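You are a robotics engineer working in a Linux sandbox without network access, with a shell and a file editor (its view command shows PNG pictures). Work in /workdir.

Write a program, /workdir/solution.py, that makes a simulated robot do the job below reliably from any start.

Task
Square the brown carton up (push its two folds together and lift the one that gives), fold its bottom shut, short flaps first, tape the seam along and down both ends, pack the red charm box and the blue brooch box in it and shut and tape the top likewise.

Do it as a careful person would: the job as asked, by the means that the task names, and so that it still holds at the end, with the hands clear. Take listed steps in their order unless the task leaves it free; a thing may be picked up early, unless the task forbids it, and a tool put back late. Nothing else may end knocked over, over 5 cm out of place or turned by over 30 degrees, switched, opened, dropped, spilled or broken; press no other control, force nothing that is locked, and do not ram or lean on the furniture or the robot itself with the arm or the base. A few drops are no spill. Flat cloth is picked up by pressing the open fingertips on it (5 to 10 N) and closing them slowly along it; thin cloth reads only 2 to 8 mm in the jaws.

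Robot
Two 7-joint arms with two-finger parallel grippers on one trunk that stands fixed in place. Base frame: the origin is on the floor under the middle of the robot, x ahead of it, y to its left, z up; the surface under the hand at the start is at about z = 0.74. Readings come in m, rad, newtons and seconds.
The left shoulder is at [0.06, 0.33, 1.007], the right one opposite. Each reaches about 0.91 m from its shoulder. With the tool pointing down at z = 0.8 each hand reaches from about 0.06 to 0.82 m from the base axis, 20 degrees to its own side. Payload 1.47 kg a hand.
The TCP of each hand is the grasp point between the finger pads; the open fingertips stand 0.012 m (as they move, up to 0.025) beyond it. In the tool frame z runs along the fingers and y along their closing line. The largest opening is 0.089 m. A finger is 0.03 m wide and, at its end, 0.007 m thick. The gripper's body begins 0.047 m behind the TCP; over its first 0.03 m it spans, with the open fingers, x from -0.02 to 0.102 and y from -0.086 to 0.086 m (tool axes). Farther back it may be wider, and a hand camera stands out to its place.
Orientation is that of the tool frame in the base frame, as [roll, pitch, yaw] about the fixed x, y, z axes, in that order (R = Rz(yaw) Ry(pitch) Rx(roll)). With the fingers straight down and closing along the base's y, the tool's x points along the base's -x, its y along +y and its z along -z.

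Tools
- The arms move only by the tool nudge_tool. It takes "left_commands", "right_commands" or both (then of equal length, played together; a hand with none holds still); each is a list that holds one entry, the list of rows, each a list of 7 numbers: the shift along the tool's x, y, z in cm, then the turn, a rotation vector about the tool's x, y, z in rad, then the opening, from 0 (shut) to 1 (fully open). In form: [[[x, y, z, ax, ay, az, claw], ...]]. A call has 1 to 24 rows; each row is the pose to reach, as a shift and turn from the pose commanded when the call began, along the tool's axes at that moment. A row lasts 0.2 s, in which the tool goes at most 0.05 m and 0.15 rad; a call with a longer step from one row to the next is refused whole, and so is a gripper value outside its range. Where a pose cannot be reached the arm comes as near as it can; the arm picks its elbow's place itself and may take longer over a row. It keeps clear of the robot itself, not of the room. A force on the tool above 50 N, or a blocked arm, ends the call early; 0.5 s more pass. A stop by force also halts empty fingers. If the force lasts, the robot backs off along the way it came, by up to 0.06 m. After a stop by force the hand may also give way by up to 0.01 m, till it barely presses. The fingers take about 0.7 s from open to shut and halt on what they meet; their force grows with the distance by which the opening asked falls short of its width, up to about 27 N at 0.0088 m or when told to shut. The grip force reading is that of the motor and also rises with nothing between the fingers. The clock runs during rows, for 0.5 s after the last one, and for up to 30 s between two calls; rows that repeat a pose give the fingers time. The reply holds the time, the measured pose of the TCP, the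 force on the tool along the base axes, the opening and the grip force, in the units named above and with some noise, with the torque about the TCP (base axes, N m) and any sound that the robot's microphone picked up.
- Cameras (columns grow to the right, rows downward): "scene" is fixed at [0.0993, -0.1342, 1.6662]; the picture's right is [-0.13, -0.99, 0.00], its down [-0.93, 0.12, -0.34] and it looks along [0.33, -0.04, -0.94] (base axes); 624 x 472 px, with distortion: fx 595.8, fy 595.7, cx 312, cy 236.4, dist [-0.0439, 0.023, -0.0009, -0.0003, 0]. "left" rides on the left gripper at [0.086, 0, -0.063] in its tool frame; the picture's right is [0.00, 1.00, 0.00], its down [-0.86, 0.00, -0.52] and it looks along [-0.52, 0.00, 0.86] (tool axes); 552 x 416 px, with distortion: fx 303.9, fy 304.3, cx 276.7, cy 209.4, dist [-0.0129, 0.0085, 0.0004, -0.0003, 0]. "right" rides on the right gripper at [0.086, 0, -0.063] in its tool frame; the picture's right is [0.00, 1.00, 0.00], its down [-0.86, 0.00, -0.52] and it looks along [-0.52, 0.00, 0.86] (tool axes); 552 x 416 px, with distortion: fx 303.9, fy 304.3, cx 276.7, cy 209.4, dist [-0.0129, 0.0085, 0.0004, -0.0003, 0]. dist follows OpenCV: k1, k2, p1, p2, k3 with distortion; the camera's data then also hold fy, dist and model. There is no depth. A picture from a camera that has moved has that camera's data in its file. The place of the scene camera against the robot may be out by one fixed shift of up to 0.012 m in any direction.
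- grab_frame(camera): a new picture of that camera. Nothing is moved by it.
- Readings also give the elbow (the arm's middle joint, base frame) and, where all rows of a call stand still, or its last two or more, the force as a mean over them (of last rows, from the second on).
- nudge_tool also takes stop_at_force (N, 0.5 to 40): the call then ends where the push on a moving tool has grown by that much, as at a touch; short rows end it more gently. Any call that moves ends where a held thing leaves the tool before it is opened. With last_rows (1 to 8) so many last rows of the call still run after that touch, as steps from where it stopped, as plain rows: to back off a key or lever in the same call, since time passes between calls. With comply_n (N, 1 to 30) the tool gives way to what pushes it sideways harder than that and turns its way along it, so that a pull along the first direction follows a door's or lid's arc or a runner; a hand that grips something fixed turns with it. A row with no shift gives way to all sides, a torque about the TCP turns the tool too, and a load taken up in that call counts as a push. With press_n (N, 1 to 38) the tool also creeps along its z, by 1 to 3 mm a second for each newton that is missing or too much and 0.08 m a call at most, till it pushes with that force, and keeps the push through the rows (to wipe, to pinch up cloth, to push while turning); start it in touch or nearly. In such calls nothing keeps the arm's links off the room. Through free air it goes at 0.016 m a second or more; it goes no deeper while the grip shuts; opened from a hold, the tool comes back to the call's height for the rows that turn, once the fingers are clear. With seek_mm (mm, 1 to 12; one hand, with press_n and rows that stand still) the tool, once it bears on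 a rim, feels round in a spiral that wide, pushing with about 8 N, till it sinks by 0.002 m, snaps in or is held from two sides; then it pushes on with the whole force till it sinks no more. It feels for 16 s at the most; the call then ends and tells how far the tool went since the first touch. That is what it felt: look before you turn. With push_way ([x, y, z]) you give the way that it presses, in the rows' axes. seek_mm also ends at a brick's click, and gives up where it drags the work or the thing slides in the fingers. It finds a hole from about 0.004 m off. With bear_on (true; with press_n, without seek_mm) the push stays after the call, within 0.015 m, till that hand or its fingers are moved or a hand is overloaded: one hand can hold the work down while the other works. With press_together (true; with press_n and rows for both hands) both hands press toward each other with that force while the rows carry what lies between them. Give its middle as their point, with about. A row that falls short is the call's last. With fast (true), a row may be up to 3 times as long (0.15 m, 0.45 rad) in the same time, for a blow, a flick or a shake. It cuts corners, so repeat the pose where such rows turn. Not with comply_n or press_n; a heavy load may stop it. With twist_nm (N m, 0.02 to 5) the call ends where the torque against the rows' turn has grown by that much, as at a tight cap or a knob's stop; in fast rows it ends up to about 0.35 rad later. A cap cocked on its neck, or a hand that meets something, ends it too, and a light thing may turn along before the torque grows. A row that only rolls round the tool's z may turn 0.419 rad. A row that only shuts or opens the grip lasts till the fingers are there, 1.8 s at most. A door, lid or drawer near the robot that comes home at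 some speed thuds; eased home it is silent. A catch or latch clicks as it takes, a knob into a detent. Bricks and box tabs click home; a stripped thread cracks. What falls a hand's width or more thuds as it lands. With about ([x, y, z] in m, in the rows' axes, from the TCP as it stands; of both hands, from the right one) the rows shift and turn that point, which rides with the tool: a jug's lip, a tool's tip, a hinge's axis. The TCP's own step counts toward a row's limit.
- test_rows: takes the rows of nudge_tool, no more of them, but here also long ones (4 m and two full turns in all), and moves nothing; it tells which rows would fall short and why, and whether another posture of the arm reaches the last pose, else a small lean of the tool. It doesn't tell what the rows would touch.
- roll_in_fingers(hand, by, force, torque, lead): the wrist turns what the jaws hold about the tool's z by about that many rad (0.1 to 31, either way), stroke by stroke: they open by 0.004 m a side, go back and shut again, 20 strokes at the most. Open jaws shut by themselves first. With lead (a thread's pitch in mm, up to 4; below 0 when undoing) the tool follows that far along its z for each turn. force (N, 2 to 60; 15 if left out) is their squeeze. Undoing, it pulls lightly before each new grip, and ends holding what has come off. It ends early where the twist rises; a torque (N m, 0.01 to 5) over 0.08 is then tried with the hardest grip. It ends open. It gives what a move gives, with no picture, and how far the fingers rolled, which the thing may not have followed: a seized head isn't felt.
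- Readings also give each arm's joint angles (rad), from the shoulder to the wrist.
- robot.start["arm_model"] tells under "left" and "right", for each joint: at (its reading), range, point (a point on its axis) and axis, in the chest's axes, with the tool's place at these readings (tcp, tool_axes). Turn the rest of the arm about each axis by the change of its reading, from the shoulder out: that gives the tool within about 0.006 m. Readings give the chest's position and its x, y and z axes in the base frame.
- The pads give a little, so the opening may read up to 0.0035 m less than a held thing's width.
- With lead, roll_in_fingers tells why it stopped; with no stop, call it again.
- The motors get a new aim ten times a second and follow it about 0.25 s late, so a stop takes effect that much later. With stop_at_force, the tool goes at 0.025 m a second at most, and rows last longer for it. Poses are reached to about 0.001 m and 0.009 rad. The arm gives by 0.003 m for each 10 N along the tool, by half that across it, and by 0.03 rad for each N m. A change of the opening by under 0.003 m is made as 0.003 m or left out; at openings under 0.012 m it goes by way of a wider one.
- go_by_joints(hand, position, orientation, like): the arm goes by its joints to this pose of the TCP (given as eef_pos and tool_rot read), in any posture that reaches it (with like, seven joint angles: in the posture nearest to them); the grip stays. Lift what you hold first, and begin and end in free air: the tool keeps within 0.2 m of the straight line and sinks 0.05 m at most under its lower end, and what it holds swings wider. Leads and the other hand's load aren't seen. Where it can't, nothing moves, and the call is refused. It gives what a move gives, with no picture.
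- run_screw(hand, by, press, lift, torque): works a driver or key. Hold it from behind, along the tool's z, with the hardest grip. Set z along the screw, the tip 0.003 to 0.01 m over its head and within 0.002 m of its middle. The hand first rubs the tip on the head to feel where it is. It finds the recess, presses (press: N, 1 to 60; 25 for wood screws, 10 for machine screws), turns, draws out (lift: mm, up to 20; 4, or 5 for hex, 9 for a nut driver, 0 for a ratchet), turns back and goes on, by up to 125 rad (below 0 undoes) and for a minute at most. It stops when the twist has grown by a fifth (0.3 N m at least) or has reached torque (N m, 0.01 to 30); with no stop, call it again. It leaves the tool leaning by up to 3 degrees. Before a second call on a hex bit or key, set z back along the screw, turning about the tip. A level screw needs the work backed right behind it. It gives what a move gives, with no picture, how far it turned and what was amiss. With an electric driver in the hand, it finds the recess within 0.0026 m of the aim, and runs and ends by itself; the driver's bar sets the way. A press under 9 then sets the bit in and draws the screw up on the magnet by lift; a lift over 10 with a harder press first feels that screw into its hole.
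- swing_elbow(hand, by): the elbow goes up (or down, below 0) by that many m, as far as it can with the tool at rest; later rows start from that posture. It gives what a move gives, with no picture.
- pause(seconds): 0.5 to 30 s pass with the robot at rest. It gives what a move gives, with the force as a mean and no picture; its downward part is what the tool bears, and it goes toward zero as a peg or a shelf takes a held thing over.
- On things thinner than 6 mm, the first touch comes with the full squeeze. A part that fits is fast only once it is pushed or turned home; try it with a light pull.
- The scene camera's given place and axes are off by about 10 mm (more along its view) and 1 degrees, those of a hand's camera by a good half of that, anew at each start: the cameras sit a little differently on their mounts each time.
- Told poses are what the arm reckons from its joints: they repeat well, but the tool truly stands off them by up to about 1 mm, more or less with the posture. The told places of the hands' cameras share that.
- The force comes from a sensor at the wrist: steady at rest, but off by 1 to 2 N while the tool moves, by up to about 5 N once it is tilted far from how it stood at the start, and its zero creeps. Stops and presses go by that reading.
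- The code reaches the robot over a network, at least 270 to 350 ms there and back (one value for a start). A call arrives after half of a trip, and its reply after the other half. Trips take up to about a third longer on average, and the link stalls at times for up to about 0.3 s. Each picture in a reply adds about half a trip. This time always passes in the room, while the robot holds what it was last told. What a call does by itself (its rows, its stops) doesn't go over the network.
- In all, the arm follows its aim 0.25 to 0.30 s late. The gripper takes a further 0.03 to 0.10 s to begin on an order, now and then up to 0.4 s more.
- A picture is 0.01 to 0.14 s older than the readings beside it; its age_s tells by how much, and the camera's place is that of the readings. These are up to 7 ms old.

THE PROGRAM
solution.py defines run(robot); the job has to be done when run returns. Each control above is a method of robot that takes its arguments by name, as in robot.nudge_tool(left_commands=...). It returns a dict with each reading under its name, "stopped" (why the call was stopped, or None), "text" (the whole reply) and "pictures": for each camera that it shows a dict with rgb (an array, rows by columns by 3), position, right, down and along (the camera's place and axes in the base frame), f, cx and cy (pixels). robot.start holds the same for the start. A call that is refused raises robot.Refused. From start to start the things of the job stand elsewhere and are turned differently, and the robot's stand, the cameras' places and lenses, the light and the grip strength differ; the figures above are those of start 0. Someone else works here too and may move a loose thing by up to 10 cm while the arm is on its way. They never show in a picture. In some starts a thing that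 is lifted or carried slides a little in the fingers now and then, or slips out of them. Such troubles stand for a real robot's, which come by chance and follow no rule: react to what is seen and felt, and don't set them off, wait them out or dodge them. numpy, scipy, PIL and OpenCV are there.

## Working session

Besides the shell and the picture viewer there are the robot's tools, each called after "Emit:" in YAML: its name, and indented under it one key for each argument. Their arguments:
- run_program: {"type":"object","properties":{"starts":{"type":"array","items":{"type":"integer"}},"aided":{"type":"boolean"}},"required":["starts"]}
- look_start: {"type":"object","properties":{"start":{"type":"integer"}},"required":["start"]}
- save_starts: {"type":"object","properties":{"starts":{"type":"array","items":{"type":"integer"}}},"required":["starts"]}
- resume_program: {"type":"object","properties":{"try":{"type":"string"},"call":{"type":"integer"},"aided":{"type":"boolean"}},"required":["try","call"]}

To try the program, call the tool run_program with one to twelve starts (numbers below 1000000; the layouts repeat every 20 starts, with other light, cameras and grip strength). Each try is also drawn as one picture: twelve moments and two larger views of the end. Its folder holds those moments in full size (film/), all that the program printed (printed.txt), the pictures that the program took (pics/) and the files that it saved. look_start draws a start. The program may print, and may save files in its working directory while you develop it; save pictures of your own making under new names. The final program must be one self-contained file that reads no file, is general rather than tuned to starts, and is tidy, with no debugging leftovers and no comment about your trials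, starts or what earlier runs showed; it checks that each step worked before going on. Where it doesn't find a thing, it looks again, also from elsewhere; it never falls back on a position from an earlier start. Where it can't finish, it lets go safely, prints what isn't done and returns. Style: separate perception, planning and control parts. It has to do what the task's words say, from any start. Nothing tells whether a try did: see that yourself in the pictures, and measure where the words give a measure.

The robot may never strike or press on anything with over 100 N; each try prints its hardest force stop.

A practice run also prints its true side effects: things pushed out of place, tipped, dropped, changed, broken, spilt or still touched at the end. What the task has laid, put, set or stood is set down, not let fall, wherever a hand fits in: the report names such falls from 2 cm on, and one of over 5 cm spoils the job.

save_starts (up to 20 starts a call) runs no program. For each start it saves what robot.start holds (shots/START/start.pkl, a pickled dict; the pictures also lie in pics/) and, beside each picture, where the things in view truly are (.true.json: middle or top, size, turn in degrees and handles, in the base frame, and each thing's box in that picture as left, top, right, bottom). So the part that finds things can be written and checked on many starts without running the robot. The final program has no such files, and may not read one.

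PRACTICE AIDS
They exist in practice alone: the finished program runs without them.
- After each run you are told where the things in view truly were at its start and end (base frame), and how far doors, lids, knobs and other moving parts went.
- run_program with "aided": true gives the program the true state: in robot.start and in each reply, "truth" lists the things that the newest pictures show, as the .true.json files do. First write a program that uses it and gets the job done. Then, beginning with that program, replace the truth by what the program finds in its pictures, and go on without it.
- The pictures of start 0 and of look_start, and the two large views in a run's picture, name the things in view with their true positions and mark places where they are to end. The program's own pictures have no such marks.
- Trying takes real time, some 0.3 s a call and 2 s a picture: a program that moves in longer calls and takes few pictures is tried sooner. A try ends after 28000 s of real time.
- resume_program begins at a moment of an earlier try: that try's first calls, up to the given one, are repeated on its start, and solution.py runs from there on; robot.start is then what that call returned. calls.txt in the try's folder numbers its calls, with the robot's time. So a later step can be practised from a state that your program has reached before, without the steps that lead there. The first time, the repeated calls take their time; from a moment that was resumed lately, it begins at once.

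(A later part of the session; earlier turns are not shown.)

```bash
cd /workdir && cat src/70_hands.py src/75_mover.py src/10_geometry.py
```

```text
# ======================================================================================
# Control
# ======================================================================================

ROW_SHIFT, ROW_TURN, CALL_ROWS = 0.045, 0.14, 24
HOP = 0.9


class Hands:
    """The robot's controls, in poses of the base frame."""

    def __init__(self, robot):
        self.robot = robot
        self.reading = dict(robot.start)
        chest = Pose(vec(*self.reading["chest position"]),
                     Rotation.from_matrix(np.array(self.reading["chest axes"]).T).as_matrix())
        self.arms = {side: Arm(self.reading["arm_model"][side], chest) for side in SIDES}
        self.aim = {side: self.pose(side) for side in SIDES}
        self.load = {side: NO_LOAD for side in SIDES}
        self.heard = ""

    def pose(self, side):
        R = Rotation.from_euler("xyz", self.reading[side + "_tool_rot"]).as_matrix()
        return Pose(vec(*self.reading[side + "_eef_pos"]), R, float(np.clip(self.opening(side) / JAW_SPAN, 0, 1)))

    def joints(self, side):
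        return vec(*self.reading[side + "_joint angles"])

    def force(self, side):
        return vec(*self.reading[side + "_wrist_force"])

    def opening(self, side):
        return self.reading[side + "_opening"]

    def spheres(self, side):
        return np.r_[hand_spheres(self.pose(side).grip), self.load[side]]

    def hull(self, side):
        return self.arms[side].hull(self.joints(side), self.spheres(side))

    def note(self, reply):
        self.reading.update(reply)
        self.heard += " ".join(line for line in reply["text"].split("\n") if line.startswith("heard"))
        return reply["stopped"]

    def rest(self, seconds=0.5):
        self.note(self.robot.pause(seconds=seconds))

    def picture(self, camera):
        reply = self.robot.grab_frame(camera=camera)
        self.note(reply)
        return self.view(camera, reply["pictures"][camera])

    def view(self, camera, picture):
        hulls = [self.arms[side].hull(self.joints(side), hand_spheres(self.pose(side).grip)) for side in SIDES]
        return View(camera, picture, np.concatenate([np.c_[centres, radii] for centres, radii in hulls]))

    def hop(self, side, goal, stride=HOP):
        """Go straight by the joints to a posture, in shorter strides where long ones are refused."""
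        start = self.joints(side)
        count = int(np.ceil(np.abs(goal - start).max() / stride + 1e-9))
        for t in np.arange(1, count + 1) / count:
            q = start + (goal - start) * t
            pose = self.arms[side].pose(q, self.aim[side].grip)
            try:
                stop = self.note(self.robot.go_by_joints(
                    hand=side, position=pose.p.tolist(), like=q.tolist(),
                    orientation=Rotation.from_matrix(pose.R).as_euler("xyz").tolist()))
            except self.robot.Refused as refusal:
                stop = self.hop(side, q, stride / 4) if stride == HOP else str(refusal)
            self.aim[side] = self.pose(side).gripping(pose.grip) if stop else pose
            if stop:
                return stop
        return None

    def follow(self, paths, step=ROW_SHIFT, patience=3, **options):
        """Lead the hands together through their lists of poses; returns why they stopped, if they did.

        Card that springs off a pad is reported as a held thing lost; hands with no load go on after that.
        """
        rows, last = {side: [] for side in paths}, dict(self.aim)
        for goals in zip(*paths.values()):
            goals = dict(zip(paths, goals))
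            count = max(max(norm(goal.p - last[side].p) / step,
                            norm(to_rotvec(last[side].R.T @ goal.R)) / ROW_TURN) for side, goal in goals.items())
            count = int(np.ceil(count + 1e-9))
            for side, goal in goals.items():
                rows[side] += [last[side].toward(goal, (k + 1) / count) for k in range(count)]
            last.update(goals)
        while rows[side]:
            part = {side: poses[:CALL_ROWS] for side, poses in rows.items()}
            commands = {side + "_commands": [[self.row(side, pose) for pose in poses]] for side, poses in part.items()}
            stop = self.note(self.robot.nudge_tool(**commands, **options))
            for side, poses in part.items():
                self.aim[side] = self.pose(side).gripping(poses[-1].grip) if stop else poses[-1]
            if stop and "held thing" in stop and not any(len(self.load[side]) for side in paths) and patience:
                done = int(np.argmin(sum(norm(np.array([pose.p for pose in poses]) - self.aim[side].p)
                                         for side, poses in part.items())))
                return self.follow({side: poses[done:] for side, poses in rows.items()}, step, patience - 1, **options)
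            if stop or any(map(self.fell_short, paths)):
                return stop or "an arm fell short of its aim"
            rows = {side: poses[CALL_ROWS:] for side, poses in rows.items()}
        return None

    def fell_short(self, side):
        return norm(self.pose(side).p - self.aim[side].p) > 0.01 + 0.0012 * norm(self.force(side))

    def holds(self, side):
        """Whether something keeps the jaws from shutting as far as they were told to."""
        return self.opening(side) > self.aim[side].grip * JAW_SPAN + 0.0018

    def row(self, side, pose):
        local = self.aim[side].inverse().carry(pose)
        shift, twist = local.p * 100, Rotation.from_matrix(local.R).as_rotvec()
        return [*shift.tolist(), *twist.tolist(), float(np.clip(pose.grip, 0, 1))]

    def move(self, side, *poses, **options):
        return self.follow({side: poses}, **options)

    def shift(self, side, by, **options):
        return self.move(side, self.aim[side].shifted(by), **options)

    def grip(self, side, grip):
        if abs(grip - self.aim[side].grip) > 0.01:
            self.aim[side] = self.aim[side].gripping(grip)
            self.move(side, self.aim[side])

    def bear(self, ways, force, unloaded, give):
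        """Shift the hands, each along its way, till they push with a force; give is in metres a newton."""
        for tries_left in range(4, -1, -1):
            missing = force + np.mean([(self.force(side) - unloaded[side]) @ way for side, way in ways.items()])
            if abs(missing) < 0.2 * force or not tries_left:
                return force - missing
            by = np.clip(missing * give, -0.004, 0.004)
            self.follow({side: [self.aim[side].shifted(way * by)] for side, way in ways.items()})


class Mover:
    """Brings the arms through free air to where their work begins."""

    def __init__(self, hands, planner):
        self.hands, self.planner = hands, planner
        self.blocks = lambda: UNSEEN_ROOM
        self.middle = vec(0.5, -0.1, TABLE)
        self.allowed = {side: None for side in SIDES}
        self.standing_by = {}

    def routes(self, goals, order):
        hulls, routes = {side: self.hands.hull(side) for side in SIDES}, {}
        for side in order:
            (q, grip), load = goals[side], self.hands.load[side]
            hand = np.r_[hand_spheres(min(grip, self.hands.pose(side).grip)), load]
            routes[side] = self.planner.route(side, self.hands.joints(side), q, hand, self.blocks(),
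                                              hulls[other(side)], self.allowed[side])
            if routes[side] is None:
                return None
            hulls[side] = self.hands.arms[side].hull(q, np.r_[hand_spheres(grip), load])
        return routes

    def reach(self, goals):
        """Go to postures and openings, given by side; tells whether there was a way."""
        routes = next(filter(None, (self.routes(goals, order) for order in itertools.permutations(goals))), {})
        for side, route in routes.items():
            grip = goals[side][1]
            self.hands.grip(side, min(grip, self.hands.aim[side].grip))
            for q in route:
                stop = self.hands.hop(side, q)
                if stop:
                    raise Setback(f"the {side} arm did not get through: {stop}")
            self.hands.grip(side, grip)
        return bool(routes)

    def point_camera(self, side, eye, target, rolls=range(-180, 180, 30)):
        """Bring a hand's camera to a viewpoint; tells whether there was a way."""
        load, allowed = self.hands.load[side], self.allowed[side]
        grip = self.hands.aim[side].grip if len(load) else 1.0
        rolls = [(roll,) for roll in rolls if not allowed or allowed(camera_pose(eye, target, roll).R)]
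        tracks = rolls and self.planner.tracks(side, lambda roll: {"hover": [camera_pose(eye, target, roll, grip)]}, rolls,
                                               self.blocks(), load=load, near=self.hands.joints(side), seeds=8)
        return any(self.reach({side: (track.q[0], grip)}) for track in tracks[:4])

    def stand_by(self, *sides):
        """Bring arms out of the way, to where their cameras overlook the table."""
        def there(side):
            return side in self.standing_by and norm(self.hands.joints(side) - self.standing_by[side]) < 0.05

        for side in 2 * (sides or SIDES):
            out = self.hands.arms[side].mirror
            eyes = (vec(0.36, self.middle[1] + out * y, z) for y, z in ((0.42, 1.22), (0.46, 1.3), (0.36, 1.36)))
            if not there(side) and any(self.point_camera(side, eye, self.middle + UP * 0.08) for eye in eyes):
                self.standing_by[side] = self.hands.joints(side)
        if not all(map(there, sides or SIDES)):
            raise Setback("an arm found no way out")

    def begin(self, plan, thing):
        """Bring the hands of a plan to their first poses."""
        paths = plan.paths(thing)
        goals = {side: (track.q[0], paths[side]["hover"][0].grip) for side, track in plan.tracks.items()}
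        if not self.reach(goals):
            raise Setback("there is no way to where the work begins")


"""Square up a flat carton, close and tape its bottom, pack two boxes in it, close and tape its top.

Parts: geometry and models, perception, planning, control, and the job that ties them together.
Lengths are in metres, forces in newtons, joint angles in radians and all other angles in degrees.
"""
import itertools
from contextlib import contextmanager, suppress
from copy import copy
from dataclasses import dataclass, field, replace
from functools import cache, partial
from typing import Callable, NamedTuple

import cv2
import numpy as np
from scipy.optimize import least_squares
from scipy.spatial import cKDTree
from scipy.spatial.transform import Rotation

# ======================================================================================
# Geometry
# ======================================================================================

X, Y, UP = np.eye(3)
SIDES = ("left", "right")


class Setback(Exception):
    """A step could not be planned or did not work."""


class Cramped(Setback):
    """There is no room for the hands to do a step."""


def vec(*values):
    return np.array(values, float)


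def norm(v):
    return np.linalg.norm(v, axis=-1)


def unit(v):
    v = np.asarray(v, float)
    return v / np.maximum(norm(v), 1e-12)[..., None]


def cos(degrees):
    return np.cos(np.radians(degrees))


def sin(degrees):
    return np.sin(np.radians(degrees))


def wrap(degrees, period=360.0):
    return (degrees + period / 2) % period - period / 2


def heading(yaw):
    return vec(cos(yaw), sin(yaw), 0.0)


def bearing(v):
    return float(np.degrees(np.arctan2(v[1], v[0])))


def at_height(point, z):
    return vec(point[0], point[1], z)


def turn(axis, degrees):
    x, y, z = unit(axis)
    k = np.array([[0, -z, y], [z, 0, -x], [-y, x, 0]])
    return np.eye(3) + sin(degrees) * k + (1 - cos(degrees)) * k @ k


def from_rotvec(w):
    return turn(w, np.degrees(norm(w)))


def to_rotvec(R):
    """Rotation vectors of rotation matrices that turn by less than half a turn."""
    s = 0.5 * np.stack([R[..., 2, 1] - R[..., 1, 2], R[..., 0, 2] - R[..., 2, 0],
                        R[..., 1, 0] - R[..., 0, 1]], -1)
    return unit(s) * np.arctan2(norm(s), (np.trace(R, axis1=-2, axis2=-1) - 1) / 2)[..., None]


def swing_onto(a, b):
    """The least rotation that takes one unit vector to another."""
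    return turn(np.cross(a, b), np.degrees(np.arctan2(norm(np.cross(a, b)), a @ b)))


def frame(z, x):
    """Right-handed axes with the given z and an x as near as can be to the given one."""
    z = unit(z)
    x = unit(x - z * (x @ z))
    return np.column_stack([x, np.cross(z, x), z])


def leaning(toward, degrees):
    """The downward direction, swung by an angle toward a level direction."""
    return -UP * cos(degrees) + toward * sin(degrees)


def other(side):
    return SIDES[1 - SIDES.index(side)]


class Pose(NamedTuple):
    """Place and axes of a tool or thing; grip is a tool's opening from 0 to 1."""
    p: np.ndarray
    R: np.ndarray
    grip: float = 0.0

    def shifted(self, by):
        return Pose(self.p + by, self.R, self.grip)

    def gripping(self, grip):
        return Pose(self.p, self.R, grip)

    def toward(self, goal, t):
        R = self.R @ from_rotvec(to_rotvec(self.R.T @ goal.R) * t)
        return Pose(self.p + (goal.p - self.p) * t, R, self.grip + (goal.grip - self.grip) * t)

    def carry(self, local):
        """A pose given in this frame, in the base frame."""
        return Pose(self.p + self.R @ local.p, self.R @ local.R, local.grip)

    def inverse(self):
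        return Pose(-self.R.T @ self.p, self.R.T)

    def points(self, local):
        return self.p + local @ self.R.T


CUBE = np.array(list(itertools.product((-1.0, 1.0), repeat=3)))


class Block(NamedTuple):
    """An oriented box."""
    centre: np.ndarray
    axes: np.ndarray
    half: np.ndarray

    @classmethod
    def between(cls, low, high, pose=Pose(np.zeros(3), np.eye(3))):
        low, high = np.asarray(low, float), np.asarray(high, float)
        return cls(pose.points((low + high) / 2), pose.R, (high - low) / 2)

    def corners(self):
        return self.centre + (CUBE * self.half) @ self.axes.T

    def distance(self, points):
        d = np.abs((points - self.centre) @ self.axes) - self.half
        return norm(np.maximum(d, 0)) + np.minimum(d.max(-1), 0)
```

```bash
cd /workdir && cat src/35_finding.py src/40_watching.py src/30_views.py
```

```text
# ======================================================================================
# Perception: finding things
# ======================================================================================

CELL = 0.004


class Sighting(NamedTuple):
    """support is the share of the thing's outline that the pictures bear out."""
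    thing: Thing
    support: float


def find_table(views):
    """The grey top, from its near edge and its sides."""
    xs, ys = np.arange(0.0, 1.3, 0.005), np.arange(-1.0, 0.8, 0.005)
    grid = level_grid(xs, ys, TABLE)
    bright = [view.sample(view.shade[..., 1], view.project(grid)) for view in views]
    greys = [colour_at([view], "grey", grid) for view in views]
    total = 0
    for shade, (grey, seen) in zip(bright, greys):
        usual = shade[(grey > 0.5) & (grid[..., 0] > 0.25) & (grid[..., 0] < 0.7)]
        if len(usual):
            total = total + grey * (shade > np.median(usual) - 0.55)
    top = np.float32(total / np.maximum(sum(seen for _, seen in greys), 1))

    def step(profile):
        return np.convolve(profile, np.r_[np.ones(4), 0, -np.ones(4)] / 4, "same")

    best = None
    for yaw in np.arange(-20, 20.1, 0.5):
        turned = grid @ turn(UP, yaw).T
        image = View.sample(top, (turned[..., 1::-1] - (ys[0], xs[0])) / 0.005)
        across, along = step(image[(xs > 0.3) & (xs < 0.7)].mean(0)), step(image[:, (ys > -0.45) & (ys < 0.15)].mean(1))
        near = np.argmax(along * (xs > 0.16) * (xs < 0.55))
        right, left = np.argmax(across * (ys < -0.25)), np.argmin(across * (ys > 0))
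        sharpness = along[near] + across[right] - across[left]
        if best is None or sharpness > best[0]:
            pose = Pose(turn(UP, yaw) @ vec(xs[near], ys[right], 0), turn(UP, yaw))
            best = sharpness, Table(pose, ys[left] - ys[right])
    return best[1] if best[0] > 0.9 else None


def find_leaflet(views, table):
    """Blocks round the leaflet that stands at the back, from the features on its face."""
    i, j, a, b = matched_rays(views)
    p, R = np.array([view.pose.p for view in views]), np.array([view.pose.R for view in views])
    a, b, base = np.einsum("nij,nj->ni", R[i], a), np.einsum("nij,nj->ni", R[j], b), p[j] - p[i]
    normal = np.cross(a, b)
    points = p[i] + a * ((np.cross(base, b) * normal).sum(1) / (normal ** 2).sum(1))[:, None]
    sure = (norm(normal) > 0.2) & (np.abs((base * unit(normal)).sum(1)) < 0.002)
    points = points[sure & (points[:, 2] > TABLE + 0.02) & (points[:, 2] < TABLE + 0.3) & (table.inset(points) > 0)]
    if len(points) < 30:
        return None
    terms = np.c_[np.ones(len(points)), points[:, 1], points[:, 2] - TABLE]
    picks = np.random.default_rng(0).integers(len(points), size=(200, 3))
    planes = (np.linalg.pinv(terms[picks]) @ points[picks, :1])[..., 0]
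    face = np.abs(planes @ terms.T - points[:, 0]) < 0.005
    face = face[face.sum(1).argmax()]
    foot, drift, slant = np.linalg.lstsq(terms[face], points[face, 0], rcond=None)[0]
    axes = frame(UP, vec(1, -drift, 0))
    sideways = np.percentile((points[face] - vec(foot, 0, 0)) @ axes[:, 1], (0.5, 99.5))
    half = max(LEAFLET_SIZE[1] / 2, LEAFLET_SIZE[1] - 0.02 - np.ptp(sideways) / 2)
    stand = Pose(vec(foot, 0, TABLE) + axes[:, 1] * sideways.mean(), axes)
    lean = np.degrees(np.arctan(slant * axes[0, 0]))
    front = Pose(stand.p, axes @ turn(vec(0, 1, 0), lean))
    return [Block.between((0, -half, 0), (0.06, half, LEAFLET_SIZE[2] / cos(lean)), front),
            Block.between((0.1, -half, 0), (LEAFLET_SIZE[0], half, LEAFLET_SIZE[2] * 0.75), stand)]


def likely_places(views, thing, centre, reach, yaws, table, count):
    """The thing at the few places and turns where its colours fit best."""
    marks = thing.marks()
    pad = int(max(norm(mark.points).max() for mark in marks) / CELL) + 2
    cells = 2 * int(reach / CELL / 2)
    xs, ys = (c + CELL * np.arange(-cells - pad, cells + pad + 1) for c in centre[:2])
    scores = np.zeros((len(yaws), cells + 1, cells + 1), np.float32)
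    for mark in marks:
        grid = level_grid(xs, ys, mark.z)
        image = np.float32(colour_at(views, mark.colour, grid)[0] * (table.inset(grid) > -0.03))
        image = cv2.GaussianBlur(image, (0, 0), 0.8) * (mark.weight / len(mark.points))
        for score, yaw in zip(scores, yaws):
            for i, j in np.round(mark.points @ turn(UP, yaw)[:2, :2].T / CELL).astype(int) + pad:
                score += image[i:i + 2 * cells + 1:2, j:j + 2 * cells + 1:2]
    places = []
    for _ in range(count):
        k, i, j = np.unravel_index(scores.argmax(), scores.shape)
        if scores[k, i, j] > 0.2:
            places.append(thing.placed(vec(xs[pad + 2 * i], ys[pad + 2 * j]), yaws[k]))
        scores[np.abs(wrap(yaws - yaws[k])) < 9, max(i - 1, 0):i + 2, max(j - 1, 0):j + 2] = 0
    return places


def outline(view, solids):
    """Points along the solids' outline in a view: two vertex numbers, share, outward normal, colour."""
    vertices = np.concatenate([solid.vertices for solid in solids])
    pixels, depths = np.float32(view.project(vertices)), (vertices - view.pose.p) @ view.pose.R[:, 2]
    covered = {solid.colour: np.zeros(view.clear.shape, np.uint8) for solid in solids}
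    rows, first = [], 0
    for solid in solids:
        own = slice(first, first + len(solid.vertices))
        ring, first = first + cv2.convexHull(pixels[own], returnPoints=False)[:, 0], own.stop
        if depths[own].min() < 0.02:
            continue
        cv2.fillConvexPoly(covered[solid.colour], np.int32(pixels[ring] * 16), 1, cv2.LINE_8, 4)
        for a, b in zip(ring, np.roll(ring, -1)):
            dx, dy = pixels[b] - pixels[a]
            count = int(np.hypot(dx, dy) / 6 + 0.6)
            rows += [(a, b, (k + 0.5) / count, dy, -dx, list(covered).index(solid.colour)) for k in range(count)]
    rows = np.array(rows).reshape(-1, 6)
    a, b, share, normals = rows[:, 0].astype(int), rows[:, 1].astype(int), rows[:, 2:3], unit(rows[:, 3:5])
    colours = np.array(list(covered))[rows[:, 5].astype(int)]
    at = view.project(vertices[a] * (1 - share) + vertices[b] * share)
    keep = np.minimum(view.sample(view.clear, at + 5 * normals), view.sample(view.clear, at - 5 * normals)) > 0.99
    for colour, mask in covered.items():
        keep &= (colours != colour) | (view.sample(mask, at + 2.2 * normals) + view.sample(mask, at + 5 * normals) == 0)
    return a[keep], b[keep], share[keep], normals[keep], colours[keep]


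def nearest_edges(view, at, normals, colours, window):
    """How many pixels outward the colour really ends, and how clearly."""
    offsets = np.arange(-window - 4, window + 4.1, 0.5)
    pixels = at[:, None] + normals[:, None] * offsets[:, None]
    tangents = normals[:, None, ::-1] * (1, -1)
    rgb = 1 + sum(view.sample(view.soft, pixels + k * tangents) for k in (-1.5, 0, 1.5)) / 3
    like = np.zeros(pixels.shape[:2])
    for colour in set(colours):
        like[colours == colour] = view.sample(view.likeness(colour), pixels[colours == colour])
    change, usual = rgb[:, 10:-6] - rgb[:, 6:-10], rgb[:, 8:-8]
    lighter = (change * unit(usual)).sum(-1)
    strength = np.hypot(norm(change - lighter[..., None] * unit(usual)), 0.2 * lighter) / norm(usual)
    inside = np.maximum.reduce([like[:, k:k - 16] for k in (0, 2, 4)])
    clarity = strength * inside * view.sample(view.clear, pixels[:, 8:-8] + 3 * normals[:, None]) * (1 - 0.85 * np.maximum(like[:, 13:-3], like[:, 15:-1]))
    peak = (clarity / (1 + (offsets[8:-8] / (1.5 * window)) ** 2)).argmax(1)
    near = strength * (np.abs(np.arange(strength.shape[1]) - peak[:, None]) <= 3)
    near = np.maximum(near - 0.6 * near.max(1, keepdims=True), 0) + 1e-12
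    return near @ offsets[8:-8] / near.sum(1), np.clip(clarity[np.arange(len(peak)), peak] / 0.03, 0, 1)


def fit_outline(views, solids_for, doubts, windows=(12, 8, 5, 3, 3)):
    """The changes, of about the size of doubts, with which a model's outline lies on the pictures' edges."""
    x, support = np.zeros(len(doubts)), 0.0
    for window in windows:
        solids = solids_for(x * doubts)
        shapes = np.array([np.concatenate([solid.vertices for solid in solids_for((x + nudge) * doubts)])
                           for nudge in np.r_[np.zeros((1, len(x))), 0.01 * np.eye(len(x))]])
        found = []
        for view in views:
            a, b, share, normals, colours = outline(view, solids)
            if len(a) > 3:
                at = view.project(shapes[:, a] * (1 - share) + shapes[:, b] * share)
                slopes = ((at[1:] - at[0]) * normals).sum(-1).T / 0.01
                found.append((slopes, *nearest_edges(view, at[0], normals, colours, window)))
        if sum(len(f[0]) for f in found) < 20:
            return x * doubts, 0.0
        slopes, gaps, clarity = map(np.concatenate, zip(*found))
        step = np.zeros(len(x))
        for scale in (window, window / 2, window / 3, window / 3):
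            weight = 0.2 * clarity / (1 + ((gaps - slopes @ step) / scale) ** 2) ** 2
            step = np.linalg.solve(slopes.T * weight @ slopes + np.eye(len(x)), slopes.T @ (weight * gaps) - x)
        x = x + step
        support = float(np.mean((clarity > 0.4) & (np.abs(gaps - slopes @ step) < 2)))
    return x * doubts, support


def refine(views, thing):
    change, support = fit_outline(views, lambda x: thing.varied(x).solids(), thing.doubts())
    return Sighting(thing.varied(change), support)


def refine_held(views, thing, pinch):
    """A thing in the jaws may have slid and turned about the point of the pinch; the pads lie across its y."""
    def slid(x):
        R = from_rotvec(x[3:])
        return replace(thing, pose=thing.pose.carry(Pose(pinch - R @ pinch + x[:3], R)))

    doubts = vec(0.01, 0.0007, 0.004, 0.008, 0.1, 0.008)
    fits = [fit_outline(views, lambda x: slid(x).solids(), doubts, (40, 24, 12, 8, 5, 5)[first:]) for first in (3, 1, 0)]
    change, support = next(fit for fit in fits if fit[1] > max(support for _, support in fits) - 0.05)
    return Sighting(slid(change), support)


def find(views, thing, table, reach=None, turns=180):
    """The best sighting of a thing within reach of where it is thought to be, or else on the whole table."""
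    centre = thing.pose.p if reach else table.pose.points(vec(TABLE_DEPTH / 2, table.width / 2, 0))
    yaws = thing.yaw + np.arange(-turns, turns + 1, 5.0)
    guesses = likely_places(views, thing, centre, reach or table.width / 2 + 0.05, yaws, table, 3)
    return max((refine(views, guess) for guess in guesses + [thing] * bool(reach)),
               key=lambda sighting: sighting.support, default=Sighting(thing, 0.0))


def right_way_round(views, flat):
    """A flat carton's outline fits two ways; the slots of its upper layer tell which is true."""
    def slot_darkness(carton):
        level = Pose(at_height(carton.pose.p, TABLE + 0.01), turn(UP, carton.yaw))
        spots = level.points(level_grid(np.arange(-0.044, -0.017, 0.001), np.r_[-115:-55:5, 60:120:5] / 1000, 0.0))
        depth = 0.0
        for view in views:
            pixels = view.project(spots)
            seen = view.sample(view.clear, pixels).min(0) > 0.99
            if seen.sum() > 5:
                profile = view.sample(view.shade[..., 1], pixels)[:, seen].mean(1)
                depth += np.median(profile) - profile.min()
        return depth

    return refine(views, max((flat, flat.moved(0, 0, 180)), key=slot_darkness))


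def tape_gaps(views, carton):
    """How many stretches of the seam and the ends the pictures show without tape, which is more colourful than card."""
    end, wall = carton.upper_end * UP, HALF_LENGTH + BOARD
    stretches = [(X * along + end * (LONG_HINGE + BOARD), end) for along in np.linspace(-0.08, 0.08, 5)]
    stretches += [(way * wall + end * (LONG_HINGE - 0.022), way) for way in (X, -X)]
    across, gaps = vec(-0.055, -0.047, -0.009, -0.003, 0.003, 0.009, 0.047, 0.055), 0
    for middle, normal in stretches:
        patch = middle + across[:, None, None] * Y + np.linspace(-0.01, 0.01, 5)[:, None] * np.cross(Y, normal)
        patch, contrasts = carton.pose.points(patch), []
        for view in views:
            pixels = view.project(patch)
            facing = unit(view.pose.p - patch[3, 2]) @ carton.pose.R @ normal
            if facing > 0.42 and view.sample(view.clear, pixels).min() > 0.99:
                tints = norm(view.sample(view.tint, pixels) - view.grey).mean(1)
                contrasts.append(tints[2:6].min() - tints[[0, 1, 6, 7]].mean())
        gaps += max(contrasts, default=1.0) < 0.1
    return gaps


def shows_inside(views, carton, box):
    """Whether a good part of a box's colour shows on the carton's floor."""
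    z = carton.floor_height + 2 * box.half[2]
    spots = level_grid(np.arange(-HALF_LENGTH, HALF_LENGTH, CELL), np.arange(-HALF_WIDTH, HALF_WIDTH, CELL), z)
    spots = at_height(carton.pose.p, 0) + spots @ turn(UP, carton.yaw).T
    areas = [colour_at([view], box.colour, spots)[0].sum() * CELL ** 2 for view in views]
    return max(areas) > 0.6 * box.half[0] * box.half[1]


# ======================================================================================
# Perception: keeping track
# ======================================================================================

ENOUGH_SUPPORT = {"carton": 0.6, "tape gun": 0.55, "red box": 0.4, "blue box": 0.4}


def believed(sighting):
    return sighting.support >= ENOUGH_SUPPORT[sighting.thing.name]


def best_of(sightings):
    return max(sightings, key=lambda sighting: sighting.support)


class Eyes:
    """Takes pictures and corrects them by what is known of each camera."""

    def __init__(self, hands):
        self.hands, self.mounts, self.greys = hands, {}, {}

    def calibrate(self, views):
        self.mounts = calibrate(views)
        for camera, mount in self.mounts.items():
            self.greys[camera] = table_tint([view.correct(mount, (0, 0)) for view in views if view.camera == camera])
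        for view in views:
            self.corrected(view)

    def corrected(self, view):
        return view.correct(self.mounts[view.camera], self.greys[view.camera])

    def look(self, *cameras):
        return [self.corrected(self.hands.picture(camera)) for camera in cameras or ("scene", *SIDES)]


def first_world(views):
    """The table and all that is on it, from pictures alone."""
    table = find_table(views)
    leaflet = table and find_leaflet(views, table)
    if not table:
        raise Setback("the table was not found")
    world = World(table, leaflet or [Block.between((0.34, 0, 0), (TABLE_DEPTH, table.width, TABLE + 0.28), table.pose)])
    for thing in (Carton.flat(), Box.lying("red"), Box.lying("blue"), Gun.lying()):
        sighting = find(views, thing, table)
        if not believed(sighting):
            raise Setback(f"the {thing.name} was not found")
        world.things[thing.name] = sighting.thing
    world.things["carton"] = right_way_round(views, world.things["carton"]).thing
    return world


def unhidden(views, world, thing):
    """The views, blind where the carton may hide another thing."""
    return views if thing.name == "carton" else [view.without(world.things["carton"].blocks()) for view in views]


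def follow_up(views, world, guesses, anywhere=False):
    """The best sighting of a thing that is in one of some states: where it is expected, near there, or anywhere."""
    views = unhidden(views, world, guesses[0])
    best = best_of(refine(views, guess) for guess in guesses)
    if best.support < ENOUGH_SUPPORT[best.thing.name] + 0.15:
        best = best_of([best] + [find(views, guess, world.table, 0.13, 60) for guess in guesses])
    if anywhere and not believed(best):
        best = best_of([best] + [find(views, guess, world.table) for guess in guesses])
    return best


# ======================================================================================
# Perception: pictures and cameras
# ======================================================================================

# Hue, its leeway, and the strengths of tint at which likeness rises and falls, all against the table's grey.
COLOURS = {"grey": (0, 360, (-1, -0.5, 0.07, 0.13)), "tan": (57, 11, (0.24, 0.33, 0.60, 0.75)),
           "orange": (63, 11, (0.55, 0.70, 3, 4)), "red": (3, 16, (0.35, 0.55, 3, 4)),
           "blue": (-120, 22, (0.14, 0.24, 3, 4))}


class View:
    """A picture with the camera that took it and the robot's hull at that moment."""

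    def __init__(self, camera, picture, spheres):
        self.camera = camera
        self.rgb = np.asarray(picture["rgb"], np.uint8)
        self.focal = vec(picture["f"], picture.get("fy", picture["f"]))
        self.middle = vec(picture["cx"], picture["cy"])
        self.dist = np.array(picture.get("dist", np.zeros(5)), float)
        axes = np.column_stack([picture["right"], picture["down"], picture["along"]])
        self.told = Pose(vec(*picture["position"]), Rotation.from_matrix(axes).as_matrix())
        self.pose = self.told
        self.clear = self.clear_of(spheres)
        self.soft = cv2.GaussianBlur(self.rgb.astype(np.float32), (0, 0), 0.7) + 6
        self.shade = np.log(self.soft)
        self.tint = -np.diff(self.shade, axis=2)
        self.grey = np.zeros(2, np.float32)
        self.maps = {}

    def correct(self, mount, grey):
        """Apply what is known of the camera: its true place on its mount and its tint of the table."""
        self.pose, self.grey, self.maps = self.told.carry(mount), np.float32(grey), {}
        return self

    def likeness(self, colour):
        """From 0 to 1, how well each pixel has that colour."""
        if colour not in self.maps:
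            hue, spread, strengths = COLOURS[colour]
            x, y = np.moveaxis(self.tint - self.grey, 2, 0)
            off = np.abs(wrap(np.degrees(np.arctan2(y, x)) - hue))
            like = np.interp(np.hypot(x, y), strengths, (0, 1, 1, 0)) * np.clip(2 - off / spread, 0, 1)
            self.maps[colour] = like.astype(np.float32)
        return self.maps[colour]

    def rays(self, pixels):
        """Directions in the camera's own axes."""
        K = np.array([[self.focal[0], 0, self.middle[0]], [0, self.focal[1], self.middle[1]], [0, 0, 1]])
        flat = cv2.undistortPoints(np.asarray(pixels, float).reshape(-1, 1, 2), K, self.dist)[:, 0]
        return unit(np.c_[flat, np.ones(len(flat))])

    def project(self, points):
        local = (points - self.pose.p) @ self.pose.R
        xy = local[..., :2] / np.maximum(local[..., 2:], 1e-3)
        k1, k2, p1, p2, _ = self.dist
        x, y = np.clip(xy[..., 0], -2, 2), np.clip(xy[..., 1], -2, 2)
        r = x * x + y * y
        radial = 1 + k1 * r + k2 * r * r
        bent = np.stack([x * radial + 2 * p1 * x * y + p2 * (r + 2 * x * x),
                         y * radial + 2 * p2 * x * y + p1 * (r + 2 * y * y)], -1)
        return bent * self.focal + self.middle

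    def clear_of(self, spheres):
        """1 where the robot cannot be in the picture, else 0."""
        height, width = self.rgb.shape[:2]
        grid = np.stack(np.meshgrid(np.arange(1.5, width, 4), np.arange(1.5, height, 4)), -1)
        centres = (spheres[:, :3] - self.told.p) @ self.told.R
        radii, reach = spheres[:, 3] * 1.1 + 0.008, norm(centres)
        seen = (reach > radii + 0.012) & (centres[:, 2] > 0)
        hidden = self.rays(grid) @ unit(centres[seen]).T > np.sqrt(1 - (radii[seen] / reach[seen]) ** 2)
        clear = 1 - hidden.any(1).reshape(grid.shape[:2]).astype(np.float32)
        return cv2.resize(clear, (width, height), interpolation=cv2.INTER_NEAREST)

    def without(self, blocks):
        """The same view, blind where the blocks may hide something."""
        view = copy(self)
        view.clear = self.clear.copy()
        for block in blocks:
            corners = block._replace(half=block.half + 0.004).corners()
            points = np.concatenate([corners + (corner - corners) * t for corner in corners for t in (0, 0.25, 0.5)])
            points = points[(points - self.pose.p) @ self.pose.R[:, 2] > 0.005]
            if len(points) > 2:
                cv2.fillConvexPoly(view.clear, cv2.convexHull(np.int32(self.project(points))), 0.0)
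        return view

    @staticmethod
    def sample(image, pixels):
        """Values of a map between its pixels; 0 outside of it."""
        flat = pixels.reshape(-1, 2).astype(np.float32)
        padded = np.resize(flat, (len(flat) // 1024 + 1, 1024, 2))
        values = cv2.remap(image, padded, None, cv2.INTER_LINEAR, borderMode=cv2.BORDER_CONSTANT)
        return values.reshape(-1, *image.shape[2:])[:len(flat)].reshape(pixels.shape[:-1] + image.shape[2:])


def matched_rays(views):
    """Pairs of rays that meet in a feature: both views' numbers and the directions in their own axes."""
    sift, found, pairs = cv2.SIFT_create(1500, contrastThreshold=0.02, enable_precise_upscale=True), [], []
    for view in views:
        keys, marks = sift.detectAndCompute(cv2.cvtColor(view.rgb, cv2.COLOR_RGB2GRAY), view.clear.astype(np.uint8))
        enough = len(keys) > 10
        found.append(enough and (view.rays([k.pt for k in keys]), np.sqrt(marks / marks.sum(1, keepdims=True))))
    for i, j in itertools.combinations([k for k, f in enumerate(found) if f], 2):
        (rays_i, marks_i), (rays_j, marks_j) = found[i], found[j]
        base = views[j].told.p - views[i].told.p
        if norm(base) < 0.05:
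            continue
        planes = unit(np.cross(base, rays_i @ views[i].told.R.T))
        unlike = np.sqrt(np.maximum(2 - 2 * marks_i @ marks_j.T, 0))
        unlike[np.abs(planes @ views[j].told.R @ rays_j.T) > 0.09] = 2
        order = np.argpartition(unlike, 1, axis=1)[:, :2]
        best, second = np.take_along_axis(unlike, order, 1).T
        mutual = unlike.argmin(0)[order[:, 0]] == np.arange(len(order))
        pairs += [(i, j, rays_i[k], rays_j[order[k, 0]])
                  for k in np.flatnonzero(mutual & (best < 0.75 * second) & (best < 0.5))]
    return [np.array(column) for column in zip(*pairs)]


def calibrate(views):
    """Each camera's true place on its mount, such that the features of all views line up."""
    cameras = sorted({view.camera for view in views})
    doubt = np.array([vec(0.008, 0.008, 0.008, 0.014, 0.014, 0.014) * (1.0 if name == "scene" else 0.55)
                      for name in cameras])
    pairs = matched_rays(views)

    def corrections(x):
        return {name: Pose(row[:3], from_rotvec(row[3:])) for name, row in zip(cameras, x.reshape(-1, 6) * doubt)}

    def misses(x):
        fixes = corrections(x)
        poses = [view.told.carry(fixes[view.camera]) for view in views]
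        p, R = np.array([pose.p for pose in poses]), np.array([pose.R for pose in poses])
        i, j, a, b = pairs
        a, b, base = np.einsum("nij,nj->ni", R[i], a), np.einsum("nij,nj->ni", R[j], b), p[j] - p[i]
        return (np.cross(a, b) * base).sum(1) / np.hypot(norm(np.cross(base, a)), norm(np.cross(base, b)))

    x = np.zeros(doubt.size)
    if not pairs or len(pairs[0]) < 150:
        return corrections(x)
    for scale in (0.03, 0.015, 0.007, 0.004, 0.002, 0.002):
        weight = 1 / (1 + (misses(x) / scale) ** 2) / (3 * scale)
        x = least_squares(lambda y: np.r_[misses(y) * weight, y], x, max_nfev=4).x
    return corrections(x)


def table_tint(views):
    """The commonest near-neutral tint in front of the robot, in the views of one camera."""
    spots = level_grid(np.arange(0.25, 0.7, 0.01), np.arange(-0.5, 0.3, 0.01), TABLE)
    tints = []
    for view in views:
        pixels = view.project(spots)
        tints.append(view.sample(view.tint, pixels)[view.sample(view.clear, pixels) > 0.99])
    tints, grey = np.concatenate(tints), np.zeros(2)
    for reach in (0.2, 0.12, 0.08, 0.06, 0.05):
        near = tints[norm(tints - grey) < reach]
        grey = np.median(near, 0) if len(near) > 50 else grey
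    return grey


def level_grid(xs, ys, z):
    return np.stack(np.broadcast_arrays(xs[:, None], ys[None, :], z), -1)


def colour_at(views, colour, points):
    """The likeness of a colour at points, over the views that show them, and how many do."""
    total, count = 0, 0
    for view in views:
        pixels = view.project(points)
        seen = view.sample(view.clear, pixels)
        total, count = total + seen * view.sample(view.likeness(colour), pixels), count + seen
    return total / np.maximum(count, 1), count
```

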